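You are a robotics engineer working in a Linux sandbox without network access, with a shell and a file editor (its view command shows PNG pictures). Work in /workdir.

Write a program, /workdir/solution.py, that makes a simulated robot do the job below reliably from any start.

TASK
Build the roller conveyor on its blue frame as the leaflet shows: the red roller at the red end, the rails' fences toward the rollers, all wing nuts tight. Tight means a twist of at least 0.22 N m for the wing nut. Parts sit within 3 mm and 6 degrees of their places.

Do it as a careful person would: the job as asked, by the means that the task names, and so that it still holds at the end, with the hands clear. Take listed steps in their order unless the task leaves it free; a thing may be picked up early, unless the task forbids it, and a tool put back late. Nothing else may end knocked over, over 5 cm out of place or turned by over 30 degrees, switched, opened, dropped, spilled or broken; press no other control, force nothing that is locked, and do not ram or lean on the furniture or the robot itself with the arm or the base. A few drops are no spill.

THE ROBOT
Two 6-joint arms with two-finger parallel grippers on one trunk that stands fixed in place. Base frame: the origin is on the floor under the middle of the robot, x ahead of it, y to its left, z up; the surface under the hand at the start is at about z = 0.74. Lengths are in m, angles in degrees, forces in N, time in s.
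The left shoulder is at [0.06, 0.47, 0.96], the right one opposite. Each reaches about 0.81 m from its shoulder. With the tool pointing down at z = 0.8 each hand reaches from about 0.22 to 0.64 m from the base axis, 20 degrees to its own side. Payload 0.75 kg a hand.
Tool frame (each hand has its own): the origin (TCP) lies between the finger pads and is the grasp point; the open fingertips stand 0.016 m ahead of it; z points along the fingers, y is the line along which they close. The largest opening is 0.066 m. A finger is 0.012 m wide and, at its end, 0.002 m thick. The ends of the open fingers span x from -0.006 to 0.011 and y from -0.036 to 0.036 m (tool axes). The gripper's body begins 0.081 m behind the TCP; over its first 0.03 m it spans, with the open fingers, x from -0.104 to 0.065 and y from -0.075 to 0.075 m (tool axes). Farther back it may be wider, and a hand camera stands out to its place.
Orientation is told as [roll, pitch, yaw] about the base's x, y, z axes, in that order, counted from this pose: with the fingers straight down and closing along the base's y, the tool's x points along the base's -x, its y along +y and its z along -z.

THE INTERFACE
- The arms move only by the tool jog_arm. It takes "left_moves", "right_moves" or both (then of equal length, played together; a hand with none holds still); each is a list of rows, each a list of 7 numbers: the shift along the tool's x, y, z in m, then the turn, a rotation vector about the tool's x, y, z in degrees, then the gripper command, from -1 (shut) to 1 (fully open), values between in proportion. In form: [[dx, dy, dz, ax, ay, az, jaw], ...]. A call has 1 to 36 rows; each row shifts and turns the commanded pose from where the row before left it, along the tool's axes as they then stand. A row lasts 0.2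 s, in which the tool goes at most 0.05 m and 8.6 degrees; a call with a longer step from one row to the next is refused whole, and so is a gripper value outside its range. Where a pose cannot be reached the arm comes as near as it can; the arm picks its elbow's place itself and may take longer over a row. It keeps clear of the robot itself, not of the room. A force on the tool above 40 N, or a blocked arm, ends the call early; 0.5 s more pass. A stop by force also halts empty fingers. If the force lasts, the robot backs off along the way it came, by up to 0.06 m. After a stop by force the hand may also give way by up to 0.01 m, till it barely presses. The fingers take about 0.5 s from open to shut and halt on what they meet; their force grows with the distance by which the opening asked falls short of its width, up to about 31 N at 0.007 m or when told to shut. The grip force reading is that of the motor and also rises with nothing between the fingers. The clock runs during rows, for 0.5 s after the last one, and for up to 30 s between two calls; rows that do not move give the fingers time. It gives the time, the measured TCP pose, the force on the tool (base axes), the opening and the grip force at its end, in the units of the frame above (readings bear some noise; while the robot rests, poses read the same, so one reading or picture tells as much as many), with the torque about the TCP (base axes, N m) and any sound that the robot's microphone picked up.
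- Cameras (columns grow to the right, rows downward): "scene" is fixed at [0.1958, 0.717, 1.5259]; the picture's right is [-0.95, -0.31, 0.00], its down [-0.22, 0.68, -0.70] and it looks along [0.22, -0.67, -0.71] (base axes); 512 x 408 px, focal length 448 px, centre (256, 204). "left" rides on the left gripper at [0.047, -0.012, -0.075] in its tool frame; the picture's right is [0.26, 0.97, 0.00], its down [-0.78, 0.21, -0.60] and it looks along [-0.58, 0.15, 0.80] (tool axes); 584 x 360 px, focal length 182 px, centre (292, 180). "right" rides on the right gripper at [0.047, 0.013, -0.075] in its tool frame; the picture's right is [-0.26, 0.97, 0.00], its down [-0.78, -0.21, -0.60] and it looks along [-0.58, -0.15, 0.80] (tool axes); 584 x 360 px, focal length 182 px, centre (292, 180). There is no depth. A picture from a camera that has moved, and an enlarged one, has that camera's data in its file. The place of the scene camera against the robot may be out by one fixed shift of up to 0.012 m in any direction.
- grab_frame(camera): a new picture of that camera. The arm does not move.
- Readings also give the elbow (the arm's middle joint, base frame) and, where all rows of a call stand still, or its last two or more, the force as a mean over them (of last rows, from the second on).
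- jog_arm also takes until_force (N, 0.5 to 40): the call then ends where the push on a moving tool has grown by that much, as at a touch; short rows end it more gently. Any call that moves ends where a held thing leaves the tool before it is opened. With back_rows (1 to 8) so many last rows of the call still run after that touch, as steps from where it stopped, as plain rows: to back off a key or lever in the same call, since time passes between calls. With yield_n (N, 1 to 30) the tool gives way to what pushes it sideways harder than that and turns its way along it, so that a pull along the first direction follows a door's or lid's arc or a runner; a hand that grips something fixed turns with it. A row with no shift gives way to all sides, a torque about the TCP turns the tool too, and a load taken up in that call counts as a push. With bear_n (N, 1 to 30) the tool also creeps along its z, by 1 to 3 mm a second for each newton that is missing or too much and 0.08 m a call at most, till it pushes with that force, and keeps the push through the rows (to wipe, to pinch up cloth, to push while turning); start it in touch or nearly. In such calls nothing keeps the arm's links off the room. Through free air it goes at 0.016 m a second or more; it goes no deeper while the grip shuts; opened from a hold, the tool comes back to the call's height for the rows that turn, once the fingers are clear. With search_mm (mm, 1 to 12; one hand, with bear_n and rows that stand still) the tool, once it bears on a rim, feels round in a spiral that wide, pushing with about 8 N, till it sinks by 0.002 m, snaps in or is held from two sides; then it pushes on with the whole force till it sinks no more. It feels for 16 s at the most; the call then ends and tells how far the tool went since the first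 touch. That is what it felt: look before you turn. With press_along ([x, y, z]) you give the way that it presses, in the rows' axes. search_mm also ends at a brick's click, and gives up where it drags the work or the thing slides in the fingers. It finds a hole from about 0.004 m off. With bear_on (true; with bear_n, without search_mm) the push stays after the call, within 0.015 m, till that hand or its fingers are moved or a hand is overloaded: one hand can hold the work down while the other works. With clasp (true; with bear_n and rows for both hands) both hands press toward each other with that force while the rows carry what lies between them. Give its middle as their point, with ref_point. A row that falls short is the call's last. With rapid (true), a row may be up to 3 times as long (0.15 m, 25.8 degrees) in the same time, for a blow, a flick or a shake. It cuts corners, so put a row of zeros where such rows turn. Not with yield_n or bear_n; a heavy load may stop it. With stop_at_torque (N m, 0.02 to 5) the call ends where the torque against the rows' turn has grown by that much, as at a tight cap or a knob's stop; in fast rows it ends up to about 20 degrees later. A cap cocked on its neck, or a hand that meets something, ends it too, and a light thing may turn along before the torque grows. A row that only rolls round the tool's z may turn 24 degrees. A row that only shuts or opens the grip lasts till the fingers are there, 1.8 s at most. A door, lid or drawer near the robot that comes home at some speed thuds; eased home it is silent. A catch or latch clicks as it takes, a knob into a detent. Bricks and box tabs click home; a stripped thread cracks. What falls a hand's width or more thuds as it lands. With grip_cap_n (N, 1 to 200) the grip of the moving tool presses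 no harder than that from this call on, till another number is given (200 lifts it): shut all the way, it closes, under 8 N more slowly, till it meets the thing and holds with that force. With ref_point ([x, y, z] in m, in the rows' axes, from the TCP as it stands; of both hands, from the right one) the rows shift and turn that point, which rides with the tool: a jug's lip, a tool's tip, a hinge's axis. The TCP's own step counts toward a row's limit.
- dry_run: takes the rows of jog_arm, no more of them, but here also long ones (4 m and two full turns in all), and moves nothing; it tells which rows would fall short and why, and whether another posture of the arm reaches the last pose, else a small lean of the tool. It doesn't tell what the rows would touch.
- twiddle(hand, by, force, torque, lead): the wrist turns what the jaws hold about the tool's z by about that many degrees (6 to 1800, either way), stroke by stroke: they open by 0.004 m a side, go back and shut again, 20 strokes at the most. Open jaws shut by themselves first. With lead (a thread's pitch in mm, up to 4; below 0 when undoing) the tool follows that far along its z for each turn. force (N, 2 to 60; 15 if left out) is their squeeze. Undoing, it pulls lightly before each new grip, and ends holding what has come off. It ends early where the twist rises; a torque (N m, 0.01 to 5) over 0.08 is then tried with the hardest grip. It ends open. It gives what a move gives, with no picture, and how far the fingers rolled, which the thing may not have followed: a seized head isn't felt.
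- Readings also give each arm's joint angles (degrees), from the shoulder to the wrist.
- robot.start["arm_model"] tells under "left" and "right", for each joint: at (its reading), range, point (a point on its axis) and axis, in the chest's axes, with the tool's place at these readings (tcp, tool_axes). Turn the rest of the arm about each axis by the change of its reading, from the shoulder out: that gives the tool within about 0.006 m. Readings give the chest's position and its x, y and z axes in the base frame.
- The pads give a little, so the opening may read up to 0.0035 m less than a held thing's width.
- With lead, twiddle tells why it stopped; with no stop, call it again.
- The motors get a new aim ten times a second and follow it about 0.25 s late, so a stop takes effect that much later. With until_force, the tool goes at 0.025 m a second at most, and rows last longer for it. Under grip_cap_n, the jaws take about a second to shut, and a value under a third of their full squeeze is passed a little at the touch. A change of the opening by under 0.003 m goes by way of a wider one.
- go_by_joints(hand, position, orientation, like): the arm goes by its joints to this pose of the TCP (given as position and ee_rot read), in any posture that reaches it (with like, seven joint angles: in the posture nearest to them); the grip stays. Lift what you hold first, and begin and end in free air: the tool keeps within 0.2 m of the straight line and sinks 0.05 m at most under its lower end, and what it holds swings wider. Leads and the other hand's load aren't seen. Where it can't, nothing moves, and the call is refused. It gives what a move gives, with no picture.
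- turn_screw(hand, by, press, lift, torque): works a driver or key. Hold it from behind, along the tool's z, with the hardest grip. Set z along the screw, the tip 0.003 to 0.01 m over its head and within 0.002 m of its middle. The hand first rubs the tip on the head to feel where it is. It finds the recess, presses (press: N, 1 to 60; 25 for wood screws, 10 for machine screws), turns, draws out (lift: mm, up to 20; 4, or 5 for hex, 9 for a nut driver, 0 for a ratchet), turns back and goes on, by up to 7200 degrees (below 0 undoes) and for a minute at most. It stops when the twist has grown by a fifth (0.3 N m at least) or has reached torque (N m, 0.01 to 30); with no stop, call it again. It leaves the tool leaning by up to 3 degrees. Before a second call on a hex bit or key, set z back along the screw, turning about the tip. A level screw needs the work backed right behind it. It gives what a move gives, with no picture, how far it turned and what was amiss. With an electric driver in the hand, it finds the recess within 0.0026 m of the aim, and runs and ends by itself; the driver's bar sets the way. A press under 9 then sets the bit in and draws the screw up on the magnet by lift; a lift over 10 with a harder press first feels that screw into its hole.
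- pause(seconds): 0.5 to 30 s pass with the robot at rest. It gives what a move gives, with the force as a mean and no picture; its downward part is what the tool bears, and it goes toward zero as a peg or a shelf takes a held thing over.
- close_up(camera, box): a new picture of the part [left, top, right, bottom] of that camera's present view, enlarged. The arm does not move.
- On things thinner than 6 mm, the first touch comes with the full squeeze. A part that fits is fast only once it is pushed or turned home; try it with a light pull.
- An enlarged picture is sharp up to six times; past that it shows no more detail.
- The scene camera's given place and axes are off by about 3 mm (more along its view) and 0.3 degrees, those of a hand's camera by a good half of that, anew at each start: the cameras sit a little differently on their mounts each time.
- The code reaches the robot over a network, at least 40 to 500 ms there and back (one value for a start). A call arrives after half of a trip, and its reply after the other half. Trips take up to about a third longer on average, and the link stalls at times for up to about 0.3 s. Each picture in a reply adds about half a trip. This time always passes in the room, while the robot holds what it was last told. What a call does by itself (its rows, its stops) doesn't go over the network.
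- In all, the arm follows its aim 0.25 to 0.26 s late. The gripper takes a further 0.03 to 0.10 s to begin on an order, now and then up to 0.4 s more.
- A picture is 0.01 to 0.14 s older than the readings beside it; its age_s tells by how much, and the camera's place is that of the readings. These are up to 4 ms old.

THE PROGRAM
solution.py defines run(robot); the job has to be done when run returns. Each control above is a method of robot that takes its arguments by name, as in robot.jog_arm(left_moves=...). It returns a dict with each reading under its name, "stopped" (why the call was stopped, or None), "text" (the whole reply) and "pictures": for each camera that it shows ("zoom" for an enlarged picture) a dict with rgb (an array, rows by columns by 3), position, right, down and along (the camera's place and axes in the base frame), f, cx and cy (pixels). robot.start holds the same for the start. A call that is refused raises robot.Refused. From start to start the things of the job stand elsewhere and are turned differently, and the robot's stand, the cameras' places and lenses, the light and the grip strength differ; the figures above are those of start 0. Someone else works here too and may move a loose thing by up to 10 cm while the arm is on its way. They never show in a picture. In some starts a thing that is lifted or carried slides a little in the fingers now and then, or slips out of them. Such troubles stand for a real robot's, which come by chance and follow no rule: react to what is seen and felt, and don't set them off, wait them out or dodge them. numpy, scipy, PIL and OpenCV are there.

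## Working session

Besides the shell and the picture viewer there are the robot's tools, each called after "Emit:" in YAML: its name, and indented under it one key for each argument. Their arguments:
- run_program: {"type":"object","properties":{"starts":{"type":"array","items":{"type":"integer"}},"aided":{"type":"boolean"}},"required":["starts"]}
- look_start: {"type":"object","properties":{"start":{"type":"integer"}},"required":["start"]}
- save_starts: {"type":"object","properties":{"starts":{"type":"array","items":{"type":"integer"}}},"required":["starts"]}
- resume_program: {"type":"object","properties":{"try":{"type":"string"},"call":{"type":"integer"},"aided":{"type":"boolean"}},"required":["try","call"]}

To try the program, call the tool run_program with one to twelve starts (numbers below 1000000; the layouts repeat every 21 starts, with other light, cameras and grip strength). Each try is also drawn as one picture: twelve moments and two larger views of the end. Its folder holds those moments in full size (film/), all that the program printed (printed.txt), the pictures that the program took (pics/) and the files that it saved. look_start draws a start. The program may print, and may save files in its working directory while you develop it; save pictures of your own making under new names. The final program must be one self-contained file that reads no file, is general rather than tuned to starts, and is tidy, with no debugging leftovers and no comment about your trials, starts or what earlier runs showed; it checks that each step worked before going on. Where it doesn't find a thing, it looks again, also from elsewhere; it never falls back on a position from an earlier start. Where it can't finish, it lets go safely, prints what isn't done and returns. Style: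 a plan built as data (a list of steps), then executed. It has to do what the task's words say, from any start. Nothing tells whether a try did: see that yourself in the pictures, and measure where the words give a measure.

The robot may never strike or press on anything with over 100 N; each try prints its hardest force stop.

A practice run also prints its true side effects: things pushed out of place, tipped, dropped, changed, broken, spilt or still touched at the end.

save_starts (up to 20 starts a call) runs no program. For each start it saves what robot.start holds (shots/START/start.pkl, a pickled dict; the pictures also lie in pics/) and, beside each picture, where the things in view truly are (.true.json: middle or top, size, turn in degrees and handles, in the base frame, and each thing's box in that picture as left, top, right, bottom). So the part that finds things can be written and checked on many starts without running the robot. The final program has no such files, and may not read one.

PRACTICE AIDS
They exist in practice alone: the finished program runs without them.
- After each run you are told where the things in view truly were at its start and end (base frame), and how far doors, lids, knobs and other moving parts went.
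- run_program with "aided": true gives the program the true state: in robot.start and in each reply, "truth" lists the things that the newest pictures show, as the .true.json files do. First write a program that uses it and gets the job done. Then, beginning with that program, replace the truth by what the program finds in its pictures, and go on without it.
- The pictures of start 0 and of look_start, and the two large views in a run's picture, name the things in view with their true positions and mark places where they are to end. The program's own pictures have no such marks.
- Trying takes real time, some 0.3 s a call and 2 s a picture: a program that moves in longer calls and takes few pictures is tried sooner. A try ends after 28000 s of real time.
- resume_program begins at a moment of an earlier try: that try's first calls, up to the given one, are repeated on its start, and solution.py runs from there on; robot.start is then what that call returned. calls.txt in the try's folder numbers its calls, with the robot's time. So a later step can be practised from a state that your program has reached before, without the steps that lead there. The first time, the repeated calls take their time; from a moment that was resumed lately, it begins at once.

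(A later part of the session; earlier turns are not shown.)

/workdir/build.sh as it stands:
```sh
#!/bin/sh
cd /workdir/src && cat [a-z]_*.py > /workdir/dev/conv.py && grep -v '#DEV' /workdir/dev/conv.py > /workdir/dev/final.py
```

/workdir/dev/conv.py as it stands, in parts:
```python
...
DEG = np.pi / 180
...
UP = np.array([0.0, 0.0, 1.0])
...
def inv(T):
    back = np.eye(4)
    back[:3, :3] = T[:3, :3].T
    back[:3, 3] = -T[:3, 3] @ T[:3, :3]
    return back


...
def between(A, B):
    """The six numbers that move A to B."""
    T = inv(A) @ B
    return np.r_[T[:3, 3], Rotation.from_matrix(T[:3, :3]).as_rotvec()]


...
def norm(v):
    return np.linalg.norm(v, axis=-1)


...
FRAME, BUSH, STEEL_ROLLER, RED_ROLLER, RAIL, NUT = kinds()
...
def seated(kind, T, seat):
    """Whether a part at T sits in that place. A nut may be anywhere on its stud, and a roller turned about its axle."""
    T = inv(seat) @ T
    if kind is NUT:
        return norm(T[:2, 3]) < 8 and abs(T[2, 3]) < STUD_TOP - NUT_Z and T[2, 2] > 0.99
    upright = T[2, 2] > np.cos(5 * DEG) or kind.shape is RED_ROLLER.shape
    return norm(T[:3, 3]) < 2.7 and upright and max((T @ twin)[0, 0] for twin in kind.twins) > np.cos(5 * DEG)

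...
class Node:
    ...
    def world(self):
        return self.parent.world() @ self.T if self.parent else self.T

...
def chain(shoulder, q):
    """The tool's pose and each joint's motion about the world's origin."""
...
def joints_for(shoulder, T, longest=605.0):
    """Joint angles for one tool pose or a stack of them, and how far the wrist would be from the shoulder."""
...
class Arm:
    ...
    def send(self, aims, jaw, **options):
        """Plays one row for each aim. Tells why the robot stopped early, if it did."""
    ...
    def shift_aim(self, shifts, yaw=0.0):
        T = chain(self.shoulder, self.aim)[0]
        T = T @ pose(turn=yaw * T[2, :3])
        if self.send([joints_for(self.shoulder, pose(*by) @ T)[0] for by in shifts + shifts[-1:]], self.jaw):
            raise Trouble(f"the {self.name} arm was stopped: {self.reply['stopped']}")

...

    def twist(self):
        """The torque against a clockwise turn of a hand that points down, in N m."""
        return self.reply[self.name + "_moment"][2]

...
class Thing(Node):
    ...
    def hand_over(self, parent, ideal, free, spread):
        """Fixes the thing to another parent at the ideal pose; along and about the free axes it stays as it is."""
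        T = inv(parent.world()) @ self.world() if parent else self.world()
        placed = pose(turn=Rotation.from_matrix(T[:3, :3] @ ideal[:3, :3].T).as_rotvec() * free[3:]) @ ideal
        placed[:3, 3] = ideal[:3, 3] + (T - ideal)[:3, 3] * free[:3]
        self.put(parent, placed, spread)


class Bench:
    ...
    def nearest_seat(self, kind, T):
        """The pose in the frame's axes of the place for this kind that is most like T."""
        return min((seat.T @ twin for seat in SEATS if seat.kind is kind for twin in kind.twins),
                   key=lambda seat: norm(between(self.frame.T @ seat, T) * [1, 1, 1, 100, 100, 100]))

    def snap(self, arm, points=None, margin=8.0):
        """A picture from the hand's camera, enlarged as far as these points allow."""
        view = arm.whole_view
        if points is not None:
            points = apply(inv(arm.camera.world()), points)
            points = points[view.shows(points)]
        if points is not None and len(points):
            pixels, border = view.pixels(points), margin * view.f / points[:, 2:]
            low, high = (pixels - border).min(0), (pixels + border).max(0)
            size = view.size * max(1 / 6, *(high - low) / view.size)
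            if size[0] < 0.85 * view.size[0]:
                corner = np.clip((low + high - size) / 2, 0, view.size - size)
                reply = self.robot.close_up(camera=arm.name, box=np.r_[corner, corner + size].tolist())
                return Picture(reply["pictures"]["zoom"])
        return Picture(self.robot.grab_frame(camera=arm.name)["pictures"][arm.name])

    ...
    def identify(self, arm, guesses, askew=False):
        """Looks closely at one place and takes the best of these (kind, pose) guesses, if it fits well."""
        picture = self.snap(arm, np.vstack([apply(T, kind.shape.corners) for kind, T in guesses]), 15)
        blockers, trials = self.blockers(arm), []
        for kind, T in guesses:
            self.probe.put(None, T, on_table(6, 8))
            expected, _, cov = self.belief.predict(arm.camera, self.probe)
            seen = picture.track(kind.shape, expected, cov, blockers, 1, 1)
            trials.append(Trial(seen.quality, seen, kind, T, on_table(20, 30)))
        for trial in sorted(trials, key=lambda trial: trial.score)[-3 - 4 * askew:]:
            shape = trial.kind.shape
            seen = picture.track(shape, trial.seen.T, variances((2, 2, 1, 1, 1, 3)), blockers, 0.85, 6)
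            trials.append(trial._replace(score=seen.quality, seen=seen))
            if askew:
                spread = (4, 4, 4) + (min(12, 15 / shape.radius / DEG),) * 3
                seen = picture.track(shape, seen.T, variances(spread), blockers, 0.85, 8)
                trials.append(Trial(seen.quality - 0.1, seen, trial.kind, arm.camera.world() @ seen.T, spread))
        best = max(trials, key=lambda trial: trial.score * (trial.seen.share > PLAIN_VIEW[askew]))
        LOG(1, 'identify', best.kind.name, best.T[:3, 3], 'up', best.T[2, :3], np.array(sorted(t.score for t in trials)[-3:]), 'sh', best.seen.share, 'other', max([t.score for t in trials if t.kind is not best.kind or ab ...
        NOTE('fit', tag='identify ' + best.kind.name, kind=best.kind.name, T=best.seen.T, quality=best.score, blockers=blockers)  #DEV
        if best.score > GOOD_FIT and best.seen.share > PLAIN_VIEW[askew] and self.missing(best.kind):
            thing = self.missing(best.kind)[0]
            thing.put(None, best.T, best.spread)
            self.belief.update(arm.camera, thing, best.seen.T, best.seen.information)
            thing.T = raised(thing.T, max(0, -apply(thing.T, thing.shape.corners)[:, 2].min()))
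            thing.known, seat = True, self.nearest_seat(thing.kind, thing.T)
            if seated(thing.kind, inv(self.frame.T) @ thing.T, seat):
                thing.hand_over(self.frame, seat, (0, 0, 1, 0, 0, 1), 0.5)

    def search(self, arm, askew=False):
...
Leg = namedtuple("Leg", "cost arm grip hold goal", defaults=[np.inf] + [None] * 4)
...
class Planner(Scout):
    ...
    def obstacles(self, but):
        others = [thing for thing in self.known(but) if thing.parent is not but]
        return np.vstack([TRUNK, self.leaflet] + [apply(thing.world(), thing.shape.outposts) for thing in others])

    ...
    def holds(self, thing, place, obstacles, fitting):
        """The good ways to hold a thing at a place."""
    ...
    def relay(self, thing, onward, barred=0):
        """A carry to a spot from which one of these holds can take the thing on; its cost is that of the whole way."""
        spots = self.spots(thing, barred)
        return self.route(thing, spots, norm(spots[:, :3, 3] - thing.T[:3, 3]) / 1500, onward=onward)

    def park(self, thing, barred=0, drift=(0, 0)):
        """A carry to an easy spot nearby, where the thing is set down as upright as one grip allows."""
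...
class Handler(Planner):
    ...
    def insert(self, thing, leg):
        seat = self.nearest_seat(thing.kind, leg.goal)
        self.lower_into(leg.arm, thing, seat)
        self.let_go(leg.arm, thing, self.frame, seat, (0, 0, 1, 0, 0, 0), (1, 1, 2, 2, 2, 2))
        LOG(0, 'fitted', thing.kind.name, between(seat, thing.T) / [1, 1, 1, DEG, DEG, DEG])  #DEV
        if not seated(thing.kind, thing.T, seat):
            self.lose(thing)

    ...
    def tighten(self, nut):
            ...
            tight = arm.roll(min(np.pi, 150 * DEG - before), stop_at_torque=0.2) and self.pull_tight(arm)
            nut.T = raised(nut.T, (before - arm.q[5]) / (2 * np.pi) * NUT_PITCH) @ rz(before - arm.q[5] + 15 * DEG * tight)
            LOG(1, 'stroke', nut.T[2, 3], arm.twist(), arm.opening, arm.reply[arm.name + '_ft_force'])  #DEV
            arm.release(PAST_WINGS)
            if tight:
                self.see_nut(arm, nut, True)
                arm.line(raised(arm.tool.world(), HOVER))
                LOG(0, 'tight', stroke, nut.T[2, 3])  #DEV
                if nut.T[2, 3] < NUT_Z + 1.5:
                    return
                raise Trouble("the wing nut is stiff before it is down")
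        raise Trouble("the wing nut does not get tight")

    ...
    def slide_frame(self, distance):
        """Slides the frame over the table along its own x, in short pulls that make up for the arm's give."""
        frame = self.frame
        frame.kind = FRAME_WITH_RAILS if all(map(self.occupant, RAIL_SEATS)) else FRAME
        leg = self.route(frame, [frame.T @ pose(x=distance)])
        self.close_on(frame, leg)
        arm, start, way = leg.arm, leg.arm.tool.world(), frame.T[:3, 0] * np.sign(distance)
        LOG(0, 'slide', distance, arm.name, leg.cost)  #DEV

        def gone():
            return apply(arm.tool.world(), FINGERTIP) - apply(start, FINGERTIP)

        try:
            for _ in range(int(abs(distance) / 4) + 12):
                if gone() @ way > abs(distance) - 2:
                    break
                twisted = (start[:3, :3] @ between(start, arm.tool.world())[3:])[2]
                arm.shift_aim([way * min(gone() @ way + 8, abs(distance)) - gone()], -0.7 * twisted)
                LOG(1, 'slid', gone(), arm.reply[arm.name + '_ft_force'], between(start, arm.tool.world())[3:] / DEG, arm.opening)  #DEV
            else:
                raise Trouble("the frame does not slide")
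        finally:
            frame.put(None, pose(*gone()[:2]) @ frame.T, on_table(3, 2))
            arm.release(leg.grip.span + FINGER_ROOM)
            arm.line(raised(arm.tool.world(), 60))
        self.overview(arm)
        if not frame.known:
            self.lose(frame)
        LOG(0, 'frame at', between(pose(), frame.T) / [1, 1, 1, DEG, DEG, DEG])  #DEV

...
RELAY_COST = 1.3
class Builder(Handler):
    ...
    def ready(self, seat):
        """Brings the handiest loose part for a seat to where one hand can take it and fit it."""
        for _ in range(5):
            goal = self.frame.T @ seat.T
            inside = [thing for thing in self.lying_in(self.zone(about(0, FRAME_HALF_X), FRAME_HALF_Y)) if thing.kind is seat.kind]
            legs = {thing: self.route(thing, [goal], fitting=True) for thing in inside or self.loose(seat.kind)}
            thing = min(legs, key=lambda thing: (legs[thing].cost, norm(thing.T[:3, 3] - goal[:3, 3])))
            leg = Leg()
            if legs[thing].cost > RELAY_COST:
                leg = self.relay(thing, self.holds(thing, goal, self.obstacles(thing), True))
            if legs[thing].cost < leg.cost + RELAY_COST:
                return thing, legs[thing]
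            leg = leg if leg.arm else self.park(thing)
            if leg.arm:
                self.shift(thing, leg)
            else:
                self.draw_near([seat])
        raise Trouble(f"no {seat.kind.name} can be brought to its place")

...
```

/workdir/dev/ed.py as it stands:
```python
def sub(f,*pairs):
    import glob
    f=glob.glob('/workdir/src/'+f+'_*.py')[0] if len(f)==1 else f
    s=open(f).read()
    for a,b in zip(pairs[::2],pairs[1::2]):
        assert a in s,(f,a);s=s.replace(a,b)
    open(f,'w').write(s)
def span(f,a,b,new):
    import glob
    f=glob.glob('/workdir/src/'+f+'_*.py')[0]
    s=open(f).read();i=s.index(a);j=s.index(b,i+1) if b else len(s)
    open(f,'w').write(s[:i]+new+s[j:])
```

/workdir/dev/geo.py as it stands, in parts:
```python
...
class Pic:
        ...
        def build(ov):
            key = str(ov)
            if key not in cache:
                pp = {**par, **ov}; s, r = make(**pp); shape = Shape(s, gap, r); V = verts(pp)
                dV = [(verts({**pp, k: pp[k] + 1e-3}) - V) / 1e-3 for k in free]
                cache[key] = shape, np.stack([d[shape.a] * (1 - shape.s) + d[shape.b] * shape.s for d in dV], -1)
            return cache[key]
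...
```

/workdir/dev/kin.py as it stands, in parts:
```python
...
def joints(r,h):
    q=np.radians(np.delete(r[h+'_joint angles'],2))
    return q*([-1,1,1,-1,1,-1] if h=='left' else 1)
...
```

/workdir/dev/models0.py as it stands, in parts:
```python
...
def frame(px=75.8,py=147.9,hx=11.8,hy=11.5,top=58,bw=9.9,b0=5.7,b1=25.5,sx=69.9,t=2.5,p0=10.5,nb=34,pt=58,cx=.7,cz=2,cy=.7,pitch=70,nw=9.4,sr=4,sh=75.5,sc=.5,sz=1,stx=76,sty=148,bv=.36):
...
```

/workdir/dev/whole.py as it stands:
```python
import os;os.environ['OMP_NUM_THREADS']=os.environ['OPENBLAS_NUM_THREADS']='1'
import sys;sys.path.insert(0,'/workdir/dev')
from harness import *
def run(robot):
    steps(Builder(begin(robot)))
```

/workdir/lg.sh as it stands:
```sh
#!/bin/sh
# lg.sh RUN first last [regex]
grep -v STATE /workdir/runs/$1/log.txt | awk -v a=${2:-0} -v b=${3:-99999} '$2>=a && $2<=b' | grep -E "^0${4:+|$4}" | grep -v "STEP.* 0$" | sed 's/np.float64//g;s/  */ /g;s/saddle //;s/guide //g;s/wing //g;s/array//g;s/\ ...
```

```bash
cd /workdir && W=200 ./lg.sh 021_start14 389 478 "inch|down|settle" | head -90; cat dev/rec.py; cat dev/inl.py | head -40
```

```text
390 570s inch [0.2 0.54 -3.11] cmd [-4.8 3.54 -4.36] went [-0.44 -0.97 -3.75] F [8.8, 8.6, -1.1]
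391 571s inch [0.62 1.46 0.08] cmd [-0.38 0.96 -4.92] went [-0.06 2.15 0.6 ] F [5.2, 2.6, 0.3]
392 572s inch [0.53 -0.49 -0.45] cmd [4.53 -4.99 -0.45] went [-1.46 -0.55 -2.2 ] F [8.4, 8.6, -1.2]
393 573s inch [1.85 0.03 1.42] cmd [2.35 0.53 -3.58] went [1.6 0.86 2.53] F [-9.7, -9.1, 1.3]
394 575s inch [0.39 -0.82 -0.74] cmd [-0.61 -1.82 3.01] went [0.36 -3.24 -3.33] F [7.9, 7.7, -0.2]
395 576s inch [0.19 2.07 2.09] cmd [-3.31 6.07 -2.91] went [1.8 1.84 3.72] F [-8.9, -9.3, -0.4]
396 577s inch [-1.46 0.35 -1.11] cmd [-2.46 -0.15 6.39] went [-2.54 1.45 -0.52] F [8.2, 7.7, -2.1]
397 578s inch [0.78 -0.79 -0.66] cmd [4.78 -4.79 -4.41] went [-0.58 -0.68 -1.31] F [2.0, 2.4, -0.9]
398 579s inch [1.3 -0.18 0.45] cmd [0.8 -0.68 -2.05] went [0.42 0.08 0.11] F [0.9, 2.0, 1.3]
399 581s inch [0.91 -0.29 0.36] cmd [0.91 -0.29 -2.14] went [1.62 -0.62 0.21] F [-1.3, 0.2, 1.2]
399 581s settle 10 [-0.63 0.24 0.21] [-0.42 0.37 0.18]
400 582s inch [-0.63 0.24 -8 ] cmd [-6.13 3.74 -9.25] went [1.78 1.05 -3.83] F [5.3, 3.6, 5.6]
400 582s down [-2.66 -0.98 -28.51] [-1.12 0.86 -0.07] [5.3, 3.6, 5.6]
401 584s inch [-2.66 -0.98 -8 ] cmd [-0.66 -0.48 -6.75] went [0.66 1.65 -0.24] F [6.3, 4.1, 9.7]
401 584s down [-3.5 -2.95 -28.32] [-1.52 1.66 -0.13] [6.3, 4.1, 9.7]
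402 584s BLOCKED [-3.47 -2.92 -28.34]
407 589s inch [-2.16 -0.86 -3.33] cmd [-2.66 -0.86 5.42] went [-0.63 -0.67 -0.42] F [6.7, 5.1, -0.6]
408 590s inch [-1.53 -0.21 -2.98] cmd [-1.03 0.29 -0.48] went [-1.74 -1.72 -3.54] F [10.4, 8.2, -1.1]
409 591s inch [0.1 1.39 0.03] cmd [-0.4 0.89 -3.72] went [-0.07 0.98 -0.92] F [6.8, 5.9, -0.4]
409 591s settle 3 [0.1 0.61 0.95] [-0.35 0.19 -0.47]
412 594s inch [0.23 0.72 -2.9 ] cmd [3.23 -4.28 -9.15] went [0.35 0.49 -3.41] F [3.2, 3.2, 1.3]
412 594s settle 1 [-0.24 0.26 -0.03] [-0.72 0.48 -0.33]
413 595s inch [-0.24 0.26 -8 ] cmd [1.76 1.26 -9.25] went [1.48 1.37 -3.79] F [-0.9, 0.5, 2.0]
413 595s down [-1.82 -1.18 -28.75] [-0.91 0.69 -0.07] [-0.9, 0.5, 2.0]
414 597s inch [-1.82 -1.18 -8 ] cmd [-6.82 2.82 -3 ] went [-1.13 -1.03 -6.36] F [3.6, 2.9, 0.4]
414 597s down [-0.63 -0.03 -22.4 ] [-0.96 0.56 -0.4 ] [3.6, 2.9, 0.4]
415 599s inch [-0.63 -0.03 -8 ] cmd [1.87 1.47 -6.75] went [0.33 -0.01 -0.49] F [2.2, -0.8, 8.5]
415 599s down [-0.96 -0.06 -21.92] [-1 0.66 -0.5 ] [2.2, -0.8, 8.5]
416 599s BLOCKED [-0.96 -0.07 -21.92]
421 604s inch [-1.66 -1.28 -5.21] cmd [-4.66 0.72 3.54] went [-0.46 -0.87 -2.95] F [7.0, 6.9, 0.1]
422 605s inch [-1.2 -0.45 -2.7 ] cmd [-1.2 0.05 -0.2 ] went [-2.08 0.15 -1.4 ] F [7.7, 7.0, 0.0]
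422 605s settle 2 [0.79 -0.62 -1.77] [-0.36 0.22 -0.59]
426 609s inch [1.76 -0.39 3.61] cmd [1.76 -0.39 2.36] went [2.65 -0.19 2.54] F [-11.3, -9.6, 1.2]
427 610s inch [-0.47 -0.24 1.44] cmd [0.03 0.76 3.94] went [0.27 0.39 3.02] F [-10.2, -10.3, 0.5]
428 611s inch [-0.73 -0.61 -1.14] cmd [-0.73 -2.11 2.61] went [0 -0.1 -0.1] F [4.4, 3.9, 0.8]
429 612s inch [-0.73 -0.53 -1.05] cmd [-0.73 -0.53 -1.05] went [-1.51 -1.81 -5.77] F [7.6, 8.5, -0.5]
430 614s inch [0.71 1.19 3.84] cmd [0.71 2.19 0.09] went [0.24 0.61 2.72] F [-7.3, -6.6, -0.6]
431 615s inch [0.52 0.68 1.52] cmd [-1.48 2.18 -0.98] went [0.5 0.28 0.9 ] F [-9.2, -7.9, 0.5]
431 615s settle 6 [0.07 0.47 0.88] [0.59 -0.35 -0.25]
432 617s inch [0.07 0.47 -8 ] cmd [-3.93 0.47 -10.5 ] went [0.33 1.12 -6.36] F [1.4, 1.9, 1.1]
432 617s down [-0.43 -0.7 -25.29] [-0.01 -0.07 -0.51] [1.4, 1.9, 1.1]
433 618s inch [-0.43 -0.7 -8 ] cmd [-0.93 -0.7 -10.5 ] went [0.16 2.55 -0.94] F [6.7, 4.2, 9.3]
433 618s down [-0.76 -3.57 -24.4 ] [-0.38 0.73 -0.47] [6.7, 4.2, 9.3]
434 618s BLOCKED [-0.74 -3.58 -24.4 ]
438 622s inch [0.61 -2.21 3.91] cmd [4.61 -3.71 8.91] went [2.29 -1.7 9.05] F [-0.2, 0.0, -4.5]
439 624s inch [-1.25 -0.69 -3.79] cmd [-7.25 2.81 -3.79] went [-0.51 0.73 0.26] F [12.3, 11.8, -3.0]
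440 625s inch [-0.99 -1.38 -4.03] cmd [-0.99 -0.88 -1.53] went [-1.59 -1.72 -2.46] F [12.9, 11.3, -2.2]
440 625s settle 3 [0.48 0.24 -2.28] [-0.25 0.51 -0.63]
444 628s inch [-1.61 -0.52 -5.16] cmd [-3.61 -0.02 -0.16] went [-0.18 -0.19 -3.52] F [5.2, 4.7, 0.5]
445 629s inch [-1.48 -0.37 -2.17] cmd [-0.98 0.13 1.58] went [-2.48 -0.23 -2.84] F [8.7, 7.4, -0.7]
446 631s inch [0.74 -0.04 0.25] cmd [4.74 -4.04 -6 ] went [0.64 0.66 0.31] F [-1.1, 0.9, 2.1]
447 632s inch [0.03 -0.69 -0.02] cmd [0.53 -0.19 1.23] went [-0.22 -0.19 -0.21] F [-6.6, -4.9, 1.0]
448 633s inch [0.25 -0.49 0.16] cmd [0.75 0.01 -1.09] went [0.1 -0.1 0.01] F [-1.8, -1.6, 0.8]
449 634s inch [0.16 -0.41 0.15] cmd [-0.34 -0.91 2.65] went [0.13 -1.58 -1.21] F [6.5, 6.1, 0.7]
450 635s inch [0.08 0.98 1.19] cmd [-3.42 4.98 -0.06] went [-0.04 -0.08 0.4 ] F [-6.6, -7.4, -1.4]
451 636s inch [0.19 1.09 0.85] cmd [-0.81 0.09 -1.65] went [0.41 0.38 0.31] F [-3.2, -4.3, 0.1]
452 638s inch [-0.19 0.73 0.59] cmd [0.31 1.23 -0.66] went [-0.51 2.57 2.2 ] F [-10.1, -10.1, 0.7]
453 639s inch [0.16 -1.53 -1.3 ] cmd [3.16 -5.53 1.2 ] went [-0.48 -0.47 -2.1 ] F [5.8, 5.8, 1.2]
454 640s inch [0.63 -1.09 0.49] cmd [2.13 -0.09 0.49] went [0.4 -1.48 -0.2 ] F [-8.2, -6.5, -0.7]
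454 640s settle 11 [0.38 0.25 0.78] [-0.4 0.25 0.02]
455 642s inch [0.38 0.25 -8 ] cmd [0.38 0.75 -9.25] went [1.98 0.86 -3.89] F [-7.3, -5.6, 1.5]
455 642s down [-1.71 -0.69 -27.83] [-0.63 0.45 0.18] [-7.3, -5.6, 1.5]
456 644s inch [-1.71 -0.69 -8 ] cmd [-6.21 3.31 -3 ] went [-0.24 2.55 -0.22] F [-0.5, 0.6, 3.5]
456 644s down [-1.62 -3.37 -27.64] [-1.02 0.75 0.16] [-0.5, 0.6, 3.5]
457 644s BLOCKED [-1.61 -3.37 -27.64]
462 649s inch [-2.27 -0.46 -2.12] cmd [-6.27 4.04 -2.12] went [-2.39 0.56 -3.47] F [12.9, 11.5, -2.6]
462 649s settle 1 [-0.26 -1 0.97] [-0.64 0.18 -0.28]
466 652s inch [-2.07 0.03 -3.8 ] cmd [-6.07 3.03 3.7 ] went [-2.72 -1.19 -5.27] F [8.6, 7.2, -2.7]
467 653s inch [0.4 1.23 0.67] cmd [-0.1 0.73 -4.33] went [0.32 0.38 0.19] F [1.4, 0.7, 0.2]
468 654s inch [0.06 0.87 0.51] cmd [0.06 0.87 -3.24] went [-0.68 1.98 0.61] F [-9.4, -10.3, 0.5]
469 656s inch [0.58 -0.88 -0.02] cmd [4.08 -4.88 1.23] went [-0.58 -0.58 -1.41] F [6.2, 6.0, -0.2]
470 657s inch [1.1 -0.35 1.18] cmd [2.6 0.65 2.43] went [1.02 1.23 5.34] F [-9.4, -9.0, -0.1]
471 658s inch [0.24 -1.4 -3.36] cmd [-0.76 -1.9 -0.86] went [0.69 -2.17 -3.23] F [4.6, 5.0, 0.4]
472 659s inch [-0.31 0.5 -0.62] cmd [-3.31 5.5 -1.87] went [1.88 1.76 2.82] F [-11.3, -11.3, 0.3]
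473 660s inch [-1.99 -1.09 -3.03] cmd [-1.49 -0.59 3.22] went [-0.21 -0.19 -0.51] F [5.4, 4.9, 0.5]
474 662s inch [-1.78 -0.89 -2.59] cmd [-0.78 -0.39 2.41] went [-2.73 -1.97 -5.67] F [10.9, 8.9, -2.0]
475 663s inch [0.77 1.01 2.22] cmd [0.77 1.51 -4.03] went [0.23 1.16 0.3 ] F [0.7, -0.1, -0.1]
475 663s settle 10 [0.55 -0.06 2.31] [-0.05 0.18 -0.52]
476 664s inch [0.55 -0.06 -8 ] cmd [-1.45 -2.56 -13 ] went [0.32 -0.71 -7.57] F [4.8, 4.3, 1.4]
476 664s down [0.12 0.68 -22.65] [-0.62 0.45 -0.89] [4.8, 4.3, 1.4]
477 666s inch [0.12 0.68 -8 ] cmd [3.62 -0.32 -6.75] went [0.95 0.86 -0.36] F [-13.2, -14.1, 8.2]
477 666s down [-0.71 -0.1 -22.28] [-0.29 0.37 -0.57] [-13.2, -14.1, 8.2]
478 666s BLOCKED [-0.69 -0.11 -22.28]
"""dev only: records calls, replays logs"""
import pickle, glob, os, time, numpy as np
from PIL import Image
class Rec:
    def __init__(s,robot):
        s.robot=robot;s.start=robot.start;s.Refused=robot.Refused;s.n=0;s.f=open('calls.pkl','wb')
        s.put(('start',0,{},robot.start))
    def put(s,e):pickle.dump(e,s.f);s.f.flush()
    def note(s,kind,**kw):s.put((kind,s.n,kw,None))
    def __getattr__(s,name):
        if name.startswith('__'):raise AttributeError(name)
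        def call(**kw):
            r=getattr(s.robot,name)(**kw);s.n+=1
            if 'clock' in r:s.clock=r['clock']
            lean={k:v for k,v in r.items() if k!='pictures'}
            lean['pictures']={c:{k:v for k,v in p.items() if k!='rgb'} for c,p in (r.get('pictures') or {}).items()}
            s.put((name,s.n,kw,lean));return r
        return call
def load(run):
    L=[];f=open(f'/workdir/runs/{run}/calls.pkl','rb')
    while 1:
        try:L.append(pickle.load(f))
        except Exception:return L
def rgb(run,n):
    if run not in _idx:
        fs=sorted(glob.glob(f'/workdir/runs/{run}/pics/*.png'),key=lambda f:int(os.path.basename(f).split('_')[0]))
        ns=[e[1] for e in load(run) if e[0] in('grab_frame','close_up')]
        _idx[run]=dict(zip(ns[::-1],fs[::-1]))
    return np.array(Image.open(_idx[run][n]).convert('RGB'))
_idx={}
def picture(run,e):
    return {**list(e[3]['pictures'].values())[0],'rgb':rgb(run,e[1])}
def sheet(ims,out='/tmp/m.png',cols=3):
    h=max(i.shape[0] for i in ims);w=max(i.shape[1] for i in ims);cols=min(cols,len(ims))
    W=np.zeros((h*-(-len(ims)//cols),w*cols,3),np.uint8)
    for k,im in enumerate(ims):W[k//cols*h:k//cols*h+im.shape[0],k%cols*w:k%cols*w+im.shape[1]]=im
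    Image.fromarray(W).save(out)
"""inl.py RUN calls [spread6] : refit and colour the edge points (green found, red not)"""
import sys;sys.path.insert(0,'/workdir/dev')
from show import *
run=sys.argv[1];L=load(run);pics={e[1]:e for e in L if e[0] in('grab_frame','close_up')};ims=[]
sp=eval(sys.argv[3]) if len(sys.argv)>3 else (1,1,1,2,2,2)
for n in map(int,sys.argv[2].split(',')):
    p=Picture(picture(run,pics[n]));k=[e[2] for e in L if e[0]=='fit' and e[1]==n][0];bl=[(SHAPES[s],T) for s,T in k['blockers']];sh=SHAPES[k['kind']]
    seen=p.track(sh,k.get('T0',k['T']),variances(sp),bl,.95,12);T=seen.T
    i,pl,_=p.outline(sh,T,bl);px,nr,J=p.project(sh,T,i);off,f=p.edges(px,nr,1,2);tol=0.7+0.1*p.f/apply(T,sh.points[i])[:,2]
    print(n,seen.quality,between(k.get('T0',k['T']),T)/[1,1,1,DEG,DEG,DEG],'px/mm',p.f/T[2,3])
    im=cv2.resize(np.uint8(255*(p.rgb/255)**.7),None,fx=2,fy=2,interpolation=cv2.INTER_CUBIC)
    for (u,v),ok,ff,w in zip((px+.5)*2-.5,f&(abs(off)<tol),f,pl):cv2.circle(im,(int(u*16),int(v*16)),int(12+16*w),(0,255,0) if ok else (255,255,0) if ff else (255,0,0),-1,cv2.LINE_AA,4)
    lo=np.maximum(px.min(0)*2-60,0).astype(int);hi=(px.max(0)*2+60).astype(int);ims.append(im[lo[1]:hi[1],lo[0]:hi[0]])
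sheet(ims,cols=int(sys.argv[4]) if len(sys.argv)>4 else 4)
```

```bash
cd /workdir && grep -l "slipped out" runs/*/printed.txt; W=200 ./lg.sh 021_start8 1000 1030 "slid" | cut -c1-100; W=200 ./lg.sh 021_start8 1280 1312 "slid" | cut -c1-100;  W=200 ./lg.sh 021_start6 140 180 "slid" | cut -c1-100
```

```text
runs/021_start14/printed.txt
1000 1682s slid [-99.85 -4.61 -0.22] [24.0, -5.4, -0.5] [-2.84 -0.06 1.15] 2.50
1001 1683s slid [-110.56 -3.22 0.07] [21.2, -7.4, 0.6] [-2.88 -0.07 0.73] 2.50
1002 1684s slid [-116.13 -2.19 0.21] [22.9, -8.4, 0.2] [-3.13 -0.28 0.1 ] 2.40
1003 1685s slid [-124.04 -0.8 0.1 ] [22.7, -10.8, -0.3] [-3.16 -0.23 0.08] 2.40
1004 1686s slid [-130.18 0.28 0.1 ] [23.0, -7.5, 0.6] [-3.19 -0.18 -0.03] 2.40
1005 1688s slid [-136.28 0.62 0.2 ] [23.3, -3.7, 3.8] [-3.31 -0.02 -0.24] 2.40
1006 1689s slid [-141.84 0.36 0.04] [23.1, -1.2, 4.5] [-3.32 0.24 -0.53] 2.40
1007 1690s slid [-151.32 -0.34 0.25] [22.4, -0.4, 3.7] [-3 0.78 -0.7 ] 2.60
1008 1691s slid [-151.46 -0.49 0.19] [26.2, -3.9, 3.9] [-3.13 0.51 -1.02] 2.60
1009 1692s slid [-154.02 -0.95 -0.04] [25.1, -4.5, 0.4] [-3.56 0.57 -0.94] 2.60
1010 1694s slid [-157.07 -0.84 0.19] [24.3, 0.5, 4.5] [-3.35 0.65 -0.73] 2.60
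1011 1695s slid [-157.03 -0.81 0.18] [25.1, 0.2, 3.6] [-3.46 0.67 -0.73] 2.60
1012 1696s slid [-157.02 -0.82 0.18] [23.6, 0.5, 3.2] [-3.45 0.66 -0.63] 2.60
1013 1697s slid [-157.12 -0.82 0.18] [25.4, 0.5, 3.3] [-3.46 0.66 -0.63] 2.60
1014 1698s slid [-157.12 -0.82 0.18] [25.5, 0.0, 3.5] [-3.46 0.66 -0.63] 2.60
1015 1699s slid [-157.2 -0.92 0.28] [25.1, -2.3, 3.5] [-3.45 0.64 -0.33] 2.60
1016 1700s slid [-157.2 -0.92 0.28] [25.7, -2.1, 4.3] [-3.45 0.64 -0.33] 2.60
1017 1702s slid [-157.29 -0.93 0.28] [24.3, -2.1, 3.6] [-3.45 0.64 -0.23] 2.60
1018 1703s slid [-157.29 -0.93 0.28] [24.7, -0.1, 2.9] [-3.45 0.64 -0.23] 2.60
1019 1704s slid [-157.39 -0.93 0.28] [24.6, -1.0, 2.8] [-3.45 0.64 -0.23] 2.60
1020 1705s slid [-157.49 -0.93 0.28] [23.8, -1.0, 1.7] [-3.45 0.64 -0.23] 2.60
1021 1706s slid [-157.49 -0.93 0.28] [24.4, -0.6, 3.7] [-3.45 0.64 -0.23] 2.60
1022 1708s slid [-157.48 -1.25 0.26] [23.8, -0.1, 3.0] [-3.46 0.54 -0.24] 2.60
1023 1709s slid [-157.57 -1.25 0.26] [24.2, -0.9, 3.5] [-3.46 0.54 -0.24] 2.60
1024 1710s slid [-157.67 -1.25 0.26] [23.4, -0.5, 1.7] [-3.46 0.54 -0.24] 2.60
1025 1711s slid [-157.77 -1.25 0.27] [23.9, -0.8, 3.1] [-3.46 0.54 -0.24] 2.60
1026 1713s slid [-157.77 -1.25 0.27] [24.8, -0.8, 2.4] [-3.46 0.54 -0.24] 2.60
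1027 1714s slid [-157.87 -1.25 0.27] [24.7, -1.2, 2.1] [-3.46 0.54 -0.24] 2.60
1028 1715s slid [-158.02 -1.28 0.27] [24.4, 0.5, 2.6] [-3.36 0.53 -0.23] 2.60
1028 1715s TROUBLE row 1 steps farther than a row can; nothing moved
1028 1715s STEP 20 bring the red end within reach 1
1291 2194s twists [0 0.3 0.43 0.52 0.51]
1295 2198s tight 10 63.48
1302 2215s slide 142.80 left 0.03
1303 2216s slid [0.04 0.17 -0.04] [-7.9, 6.8, 6.7] [0.64 0.11 0.33] 2.30
1304 2217s slid [0.6 0.47 -0.34] [-13.1, 9.1, 12.7] [1.2 0.55 0.45] 2.30
1305 2219s slid [0.78 0.59 -0.59] [-20.4, 13.6, 18.3] [1.98 1.16 0.78] 2.40
1306 2220s slid [0.66 0.77 -0.67] [-23.2, 15.9, 19.1] [2.43 1.72 0.69] 2.40
1307 2221s slid [0.84 0.08 -1.93] [-28.7, 17.7, 20.0] [3.29 2.03 0.71] 2.70
1310 2226s TROUBLE the left arm was stopped: stopped in row 2 (left hand): the force on the tool pas
1310 2226s STEP 23 slide the conveyor back to where the frame stood 1
166 275s slide -56 right 0.27
167 276s slid [0.05 -0.06 0.01] [14.1, 13.5, 0.6] [0.72 -0.74 0.2 ] 4.80
168 278s slid [-3.37 -3.71 -0.03] [15.7, 14.2, -1.0] [1.02 -0.88 0.32] 4.80
169 279s slid [-5.91 -5.5 0.01] [17.1, 13.3, -0.3] [1.2 -0.9 0.28] 4.80
170 280s slid [-7.14 -5.93 -0.07] [18.5, 10.6, 0.9] [1.65 -0.63 0.47] 4.80
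171 282s slid [-8.02 -5.99 0.12] [16.2, 5.4, 0.4] [1.91 -0.36 0.67] 4.80
172 283s slid [-9.73 -6.19 0.08] [19.3, 6.3, 0.0] [2 -0.07 0.57] 4.80
173 284s slid [-11.14 -6.04 0.09] [16.8, 1.2, 0.0] [1.92 0.02 0.67] 4.80
174 286s slid [-14.71 -5.01 0.05] [18.1, 0.5, -0.2] [1.86 0.4 0.78] 4.80
175 287s slid [-19.48 -2.82 0.29] [17.2, -1.4, 1.9] [1.82 0.59 0.48] 4.80
176 288s slid [-21.97 -1.84 -0.09] [18.2, 0.1, 0.4] [2.2 0.16 0.42] 4.80
177 290s slid [-31.12 2.03 0.03] [18.0, 1.0, -0.6] [2.05 0.22 0 ] 4.90
178 291s slid [-42.83 4.36 -0.09] [18.3, 1.9, 0.1] [1.8 -0.01 -0.76] 4.80
179 292s slid [-57.12 4.8 -0.07] [18.8, 4.9, -0.5] [1.54 -0.06 -1.14] 4.80
179 292s TROUBLE row 1 steps farther than a row can; nothing moved
179 292s STEP 1 bring the frame within reach 1
```

View /workdir/runs/021_start8/film.png

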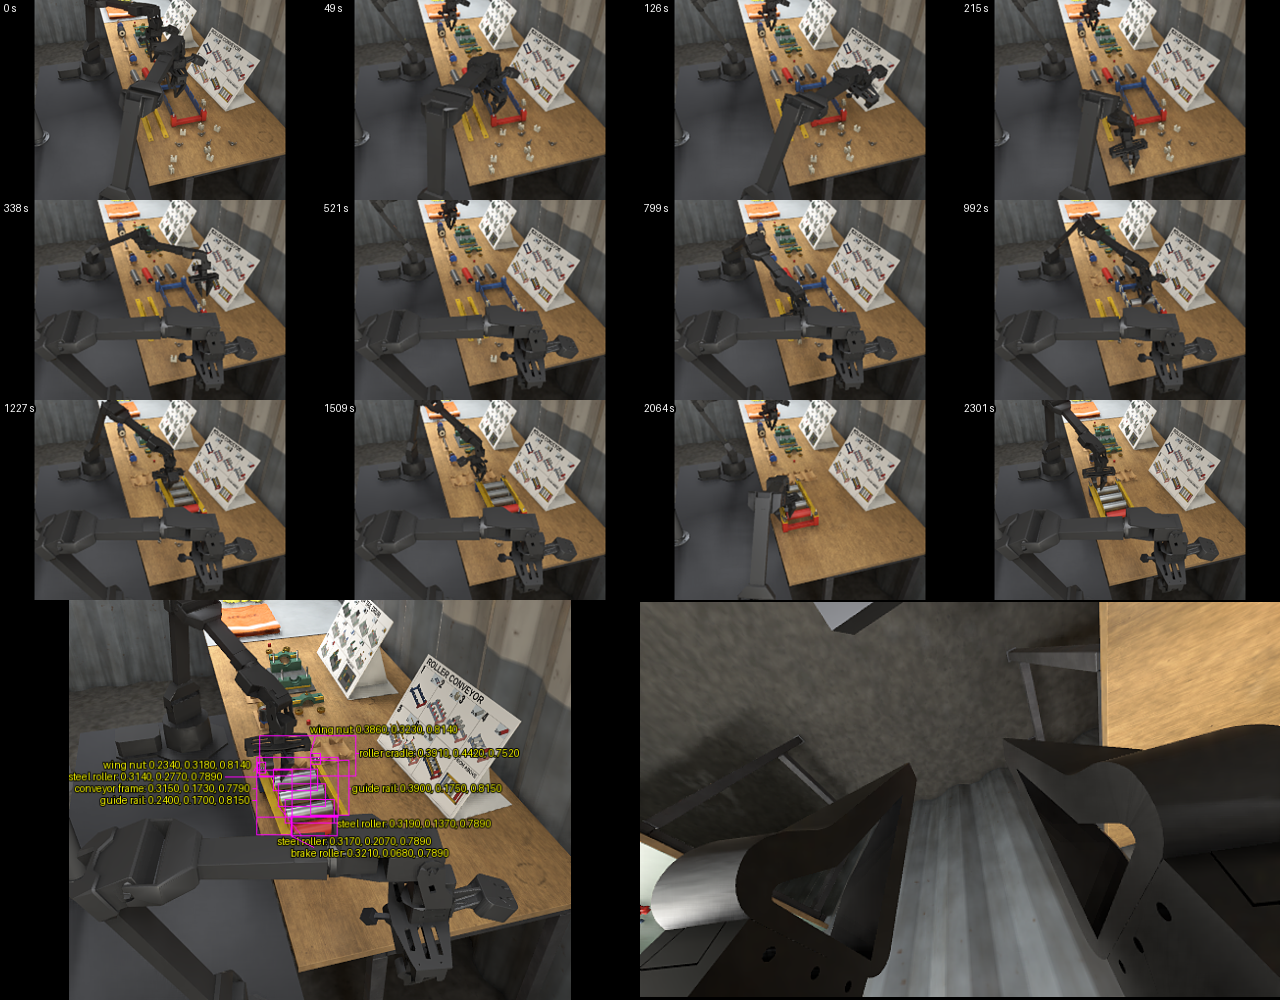

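```bash
cd /workdir && export OMP_NUM_THREADS=1 OPENBLAS_NUM_THREADS=1 && cat > /tmp/e1.py <<'E'
import sys;sys.path.insert(0,'/workdir/dev')
from ed import *
sub('b','''    upright = T[2, 2] > np.cos(5 * DEG) or kind.shape is RED_ROLLER.shape
    return norm(T[:3, 3]) < 2.7 and upright and max((T @ twin)[0, 0] for twin in kind.twins) > np.cos(5 * DEG)''',
'''    upright = T[2, 2] > np.cos(6 * DEG) or kind.shape is RED_ROLLER.shape
    in_line = max((T @ twin)[0, 0] for twin in kind.twins) > np.cos(6 * DEG)
    return norm(T[:3, 3] - 0.7 * UP) < 3 and upright and in_line''')
sub('f','''            thing.known, seat = True, self.nearest_seat(thing.kind, thing.T)
            if seated(thing.kind, inv(self.frame.T) @ thing.T, seat):
                thing.hand_over(self.frame, seat, (0, 0, 1, 0, 0, 1), 0.5)
''','''            thing.known = True
            self.confirm_seat(thing)
''','''    def snap(self, arm,''','''    def confirm_seat(self, thing):
        """Tells whether a part sits in one of its places, and if so counts it as part of the frame."""
        seat = self.nearest_seat(thing.kind, thing.world())
        if not seated(thing.kind, inv(self.frame.T) @ thing.world(), seat):
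            return False
        thing.hand_over(self.frame, seat, np.r_[UP, UP] * (thing.kind is NUT), 0.5)
        return True

    def snap(self, arm,''')
sub('i','''        if not seated(thing.kind, thing.T, seat):''','''        if not self.confirm_seat(thing):''',
'NUT_Z + 1.5:','NUT_Z + 2.7:',
'''                if gone() @ way > abs(distance) - 2:
                    break
                twisted = (start[:3, :3] @ between(start, arm.tool.world())[3:])[2]
                arm.shift_aim([way * min(gone() @ way + 8, abs(distance)) - gone()], -0.7 * twisted)
''','''                if gone() @ way > abs(distance) - 3:
                    break
                twisted = (start[:3, :3] @ between(start, arm.tool.world())[3:])[2]
                ahead = way * min(gone() @ way + 7, abs(distance) + 1)
                arm.shift_aim([ahead - gone() + 0.4 * arm.force()[2] * UP], -0.7 * twisted)
''','int(abs(distance) / 4) + 12','int(abs(distance) / 4) + 20',
'''in short pulls that make up for the arm's give."""''','''in short pulls that make up for the arm's give and
        do not bear down on it."""''')
sub('d','''        T = chain(self.shoulder, self.aim)[0]
        T[:3, 3] = chain(self.shoulder, self.joints.reading - self.SAG)[0][:3, 3]
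        self.send([joints_for(self.shoulder, T)[0]] * 3, width)
''','''        T, slack = (chain(self.shoulder, q)[0] for q in (self.aim, self.joints.reading - self.SAG))
        if norm(between(T, slack)[:3]) > 25:
            self.send(list(np.linspace(self.aim, self.joints.reading - self.SAG, 9)), self.jaw)
            T = slack
        T[:3, 3] = slack[:3, 3]
        self.send([joints_for(self.shoulder, T)[0]] * 3, width)
''','''    def twist(self):''','''    def force(self):
        return np.array(self.reply[self.name + "_ft_force"])

    def twist(self):''')
sub('j','''            leg = Leg()
            if legs[thing].cost > RELAY_COST:
                leg = self.relay(thing, self.holds(thing, goal, self.obstacles(thing), True))
''','''            onward = self.holds(thing, goal, self.obstacles(thing), True)
            leg = self.relay(thing, onward) if legs[thing].cost > RELAY_COST else Leg()
''','''            leg = leg if leg.arm else self.park(thing)
            if leg.arm:
''','''            if onward and not leg.arm:
                leg = self.park(thing)
            if leg.arm:
''')
E
python3 /tmp/e1.py && ./build.sh && cat > snap.sh <<'E'
#!/bin/sh
# snap.sh [wrapper] : freezes the dev code in a new folder and makes solution.py use it
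cd /workdir && ./build.sh && d=/workdir/snap/$(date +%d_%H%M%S) && mkdir -p $d && cp dev/conv.py dev/harness.py dev/rec.py $d && sed "s#/workdir/dev#$d#" ${1:-dev/whole.py} > solution.py && echo $d
E
chmod +x snap.sh && ./snap.sh && python3 dev/dry.py 1 12 && rm -f STOP && free -m && df -h /workdir | tail -1 && du -sh runs
```

```text
/workdir/snap/22_212824
1 14s  raL0* <-72 c0.1> buR0 buR20 buR15 buR20* buL20 buR25 buR20* buL15 buR0* buL20 buR30!* buL5 nuR15* nuL10* nuR15* nuL10* roL5/7 roL0 roL0 roL10/14 raL15 raL0 nuL0 nuL0 <-96 c0.0> nuR0 nuR0 <168 c0.1>
12 12s  raR0* raL20* <-120 c1.3> buR0 buR5 buR0 buR15 buR5 buR30 buR25 buR20* buL15 nuR5* nuL5* nuR5* nuL5* roL10/14* roR18/15* roL15/21 roL11/14 roL18/10 roR0 raR20 raL10 <-48 c0.0> nuL0 nuL0 nuR0 nuR0 <168 c1.5>
               total        used        free      shared  buff/cache   available
Mem:            3984         370        3492          13         363        3614
Swap:              0           0           0
/dev/vda        252G  6.1G   76G   8% /
4.5G	runs
```

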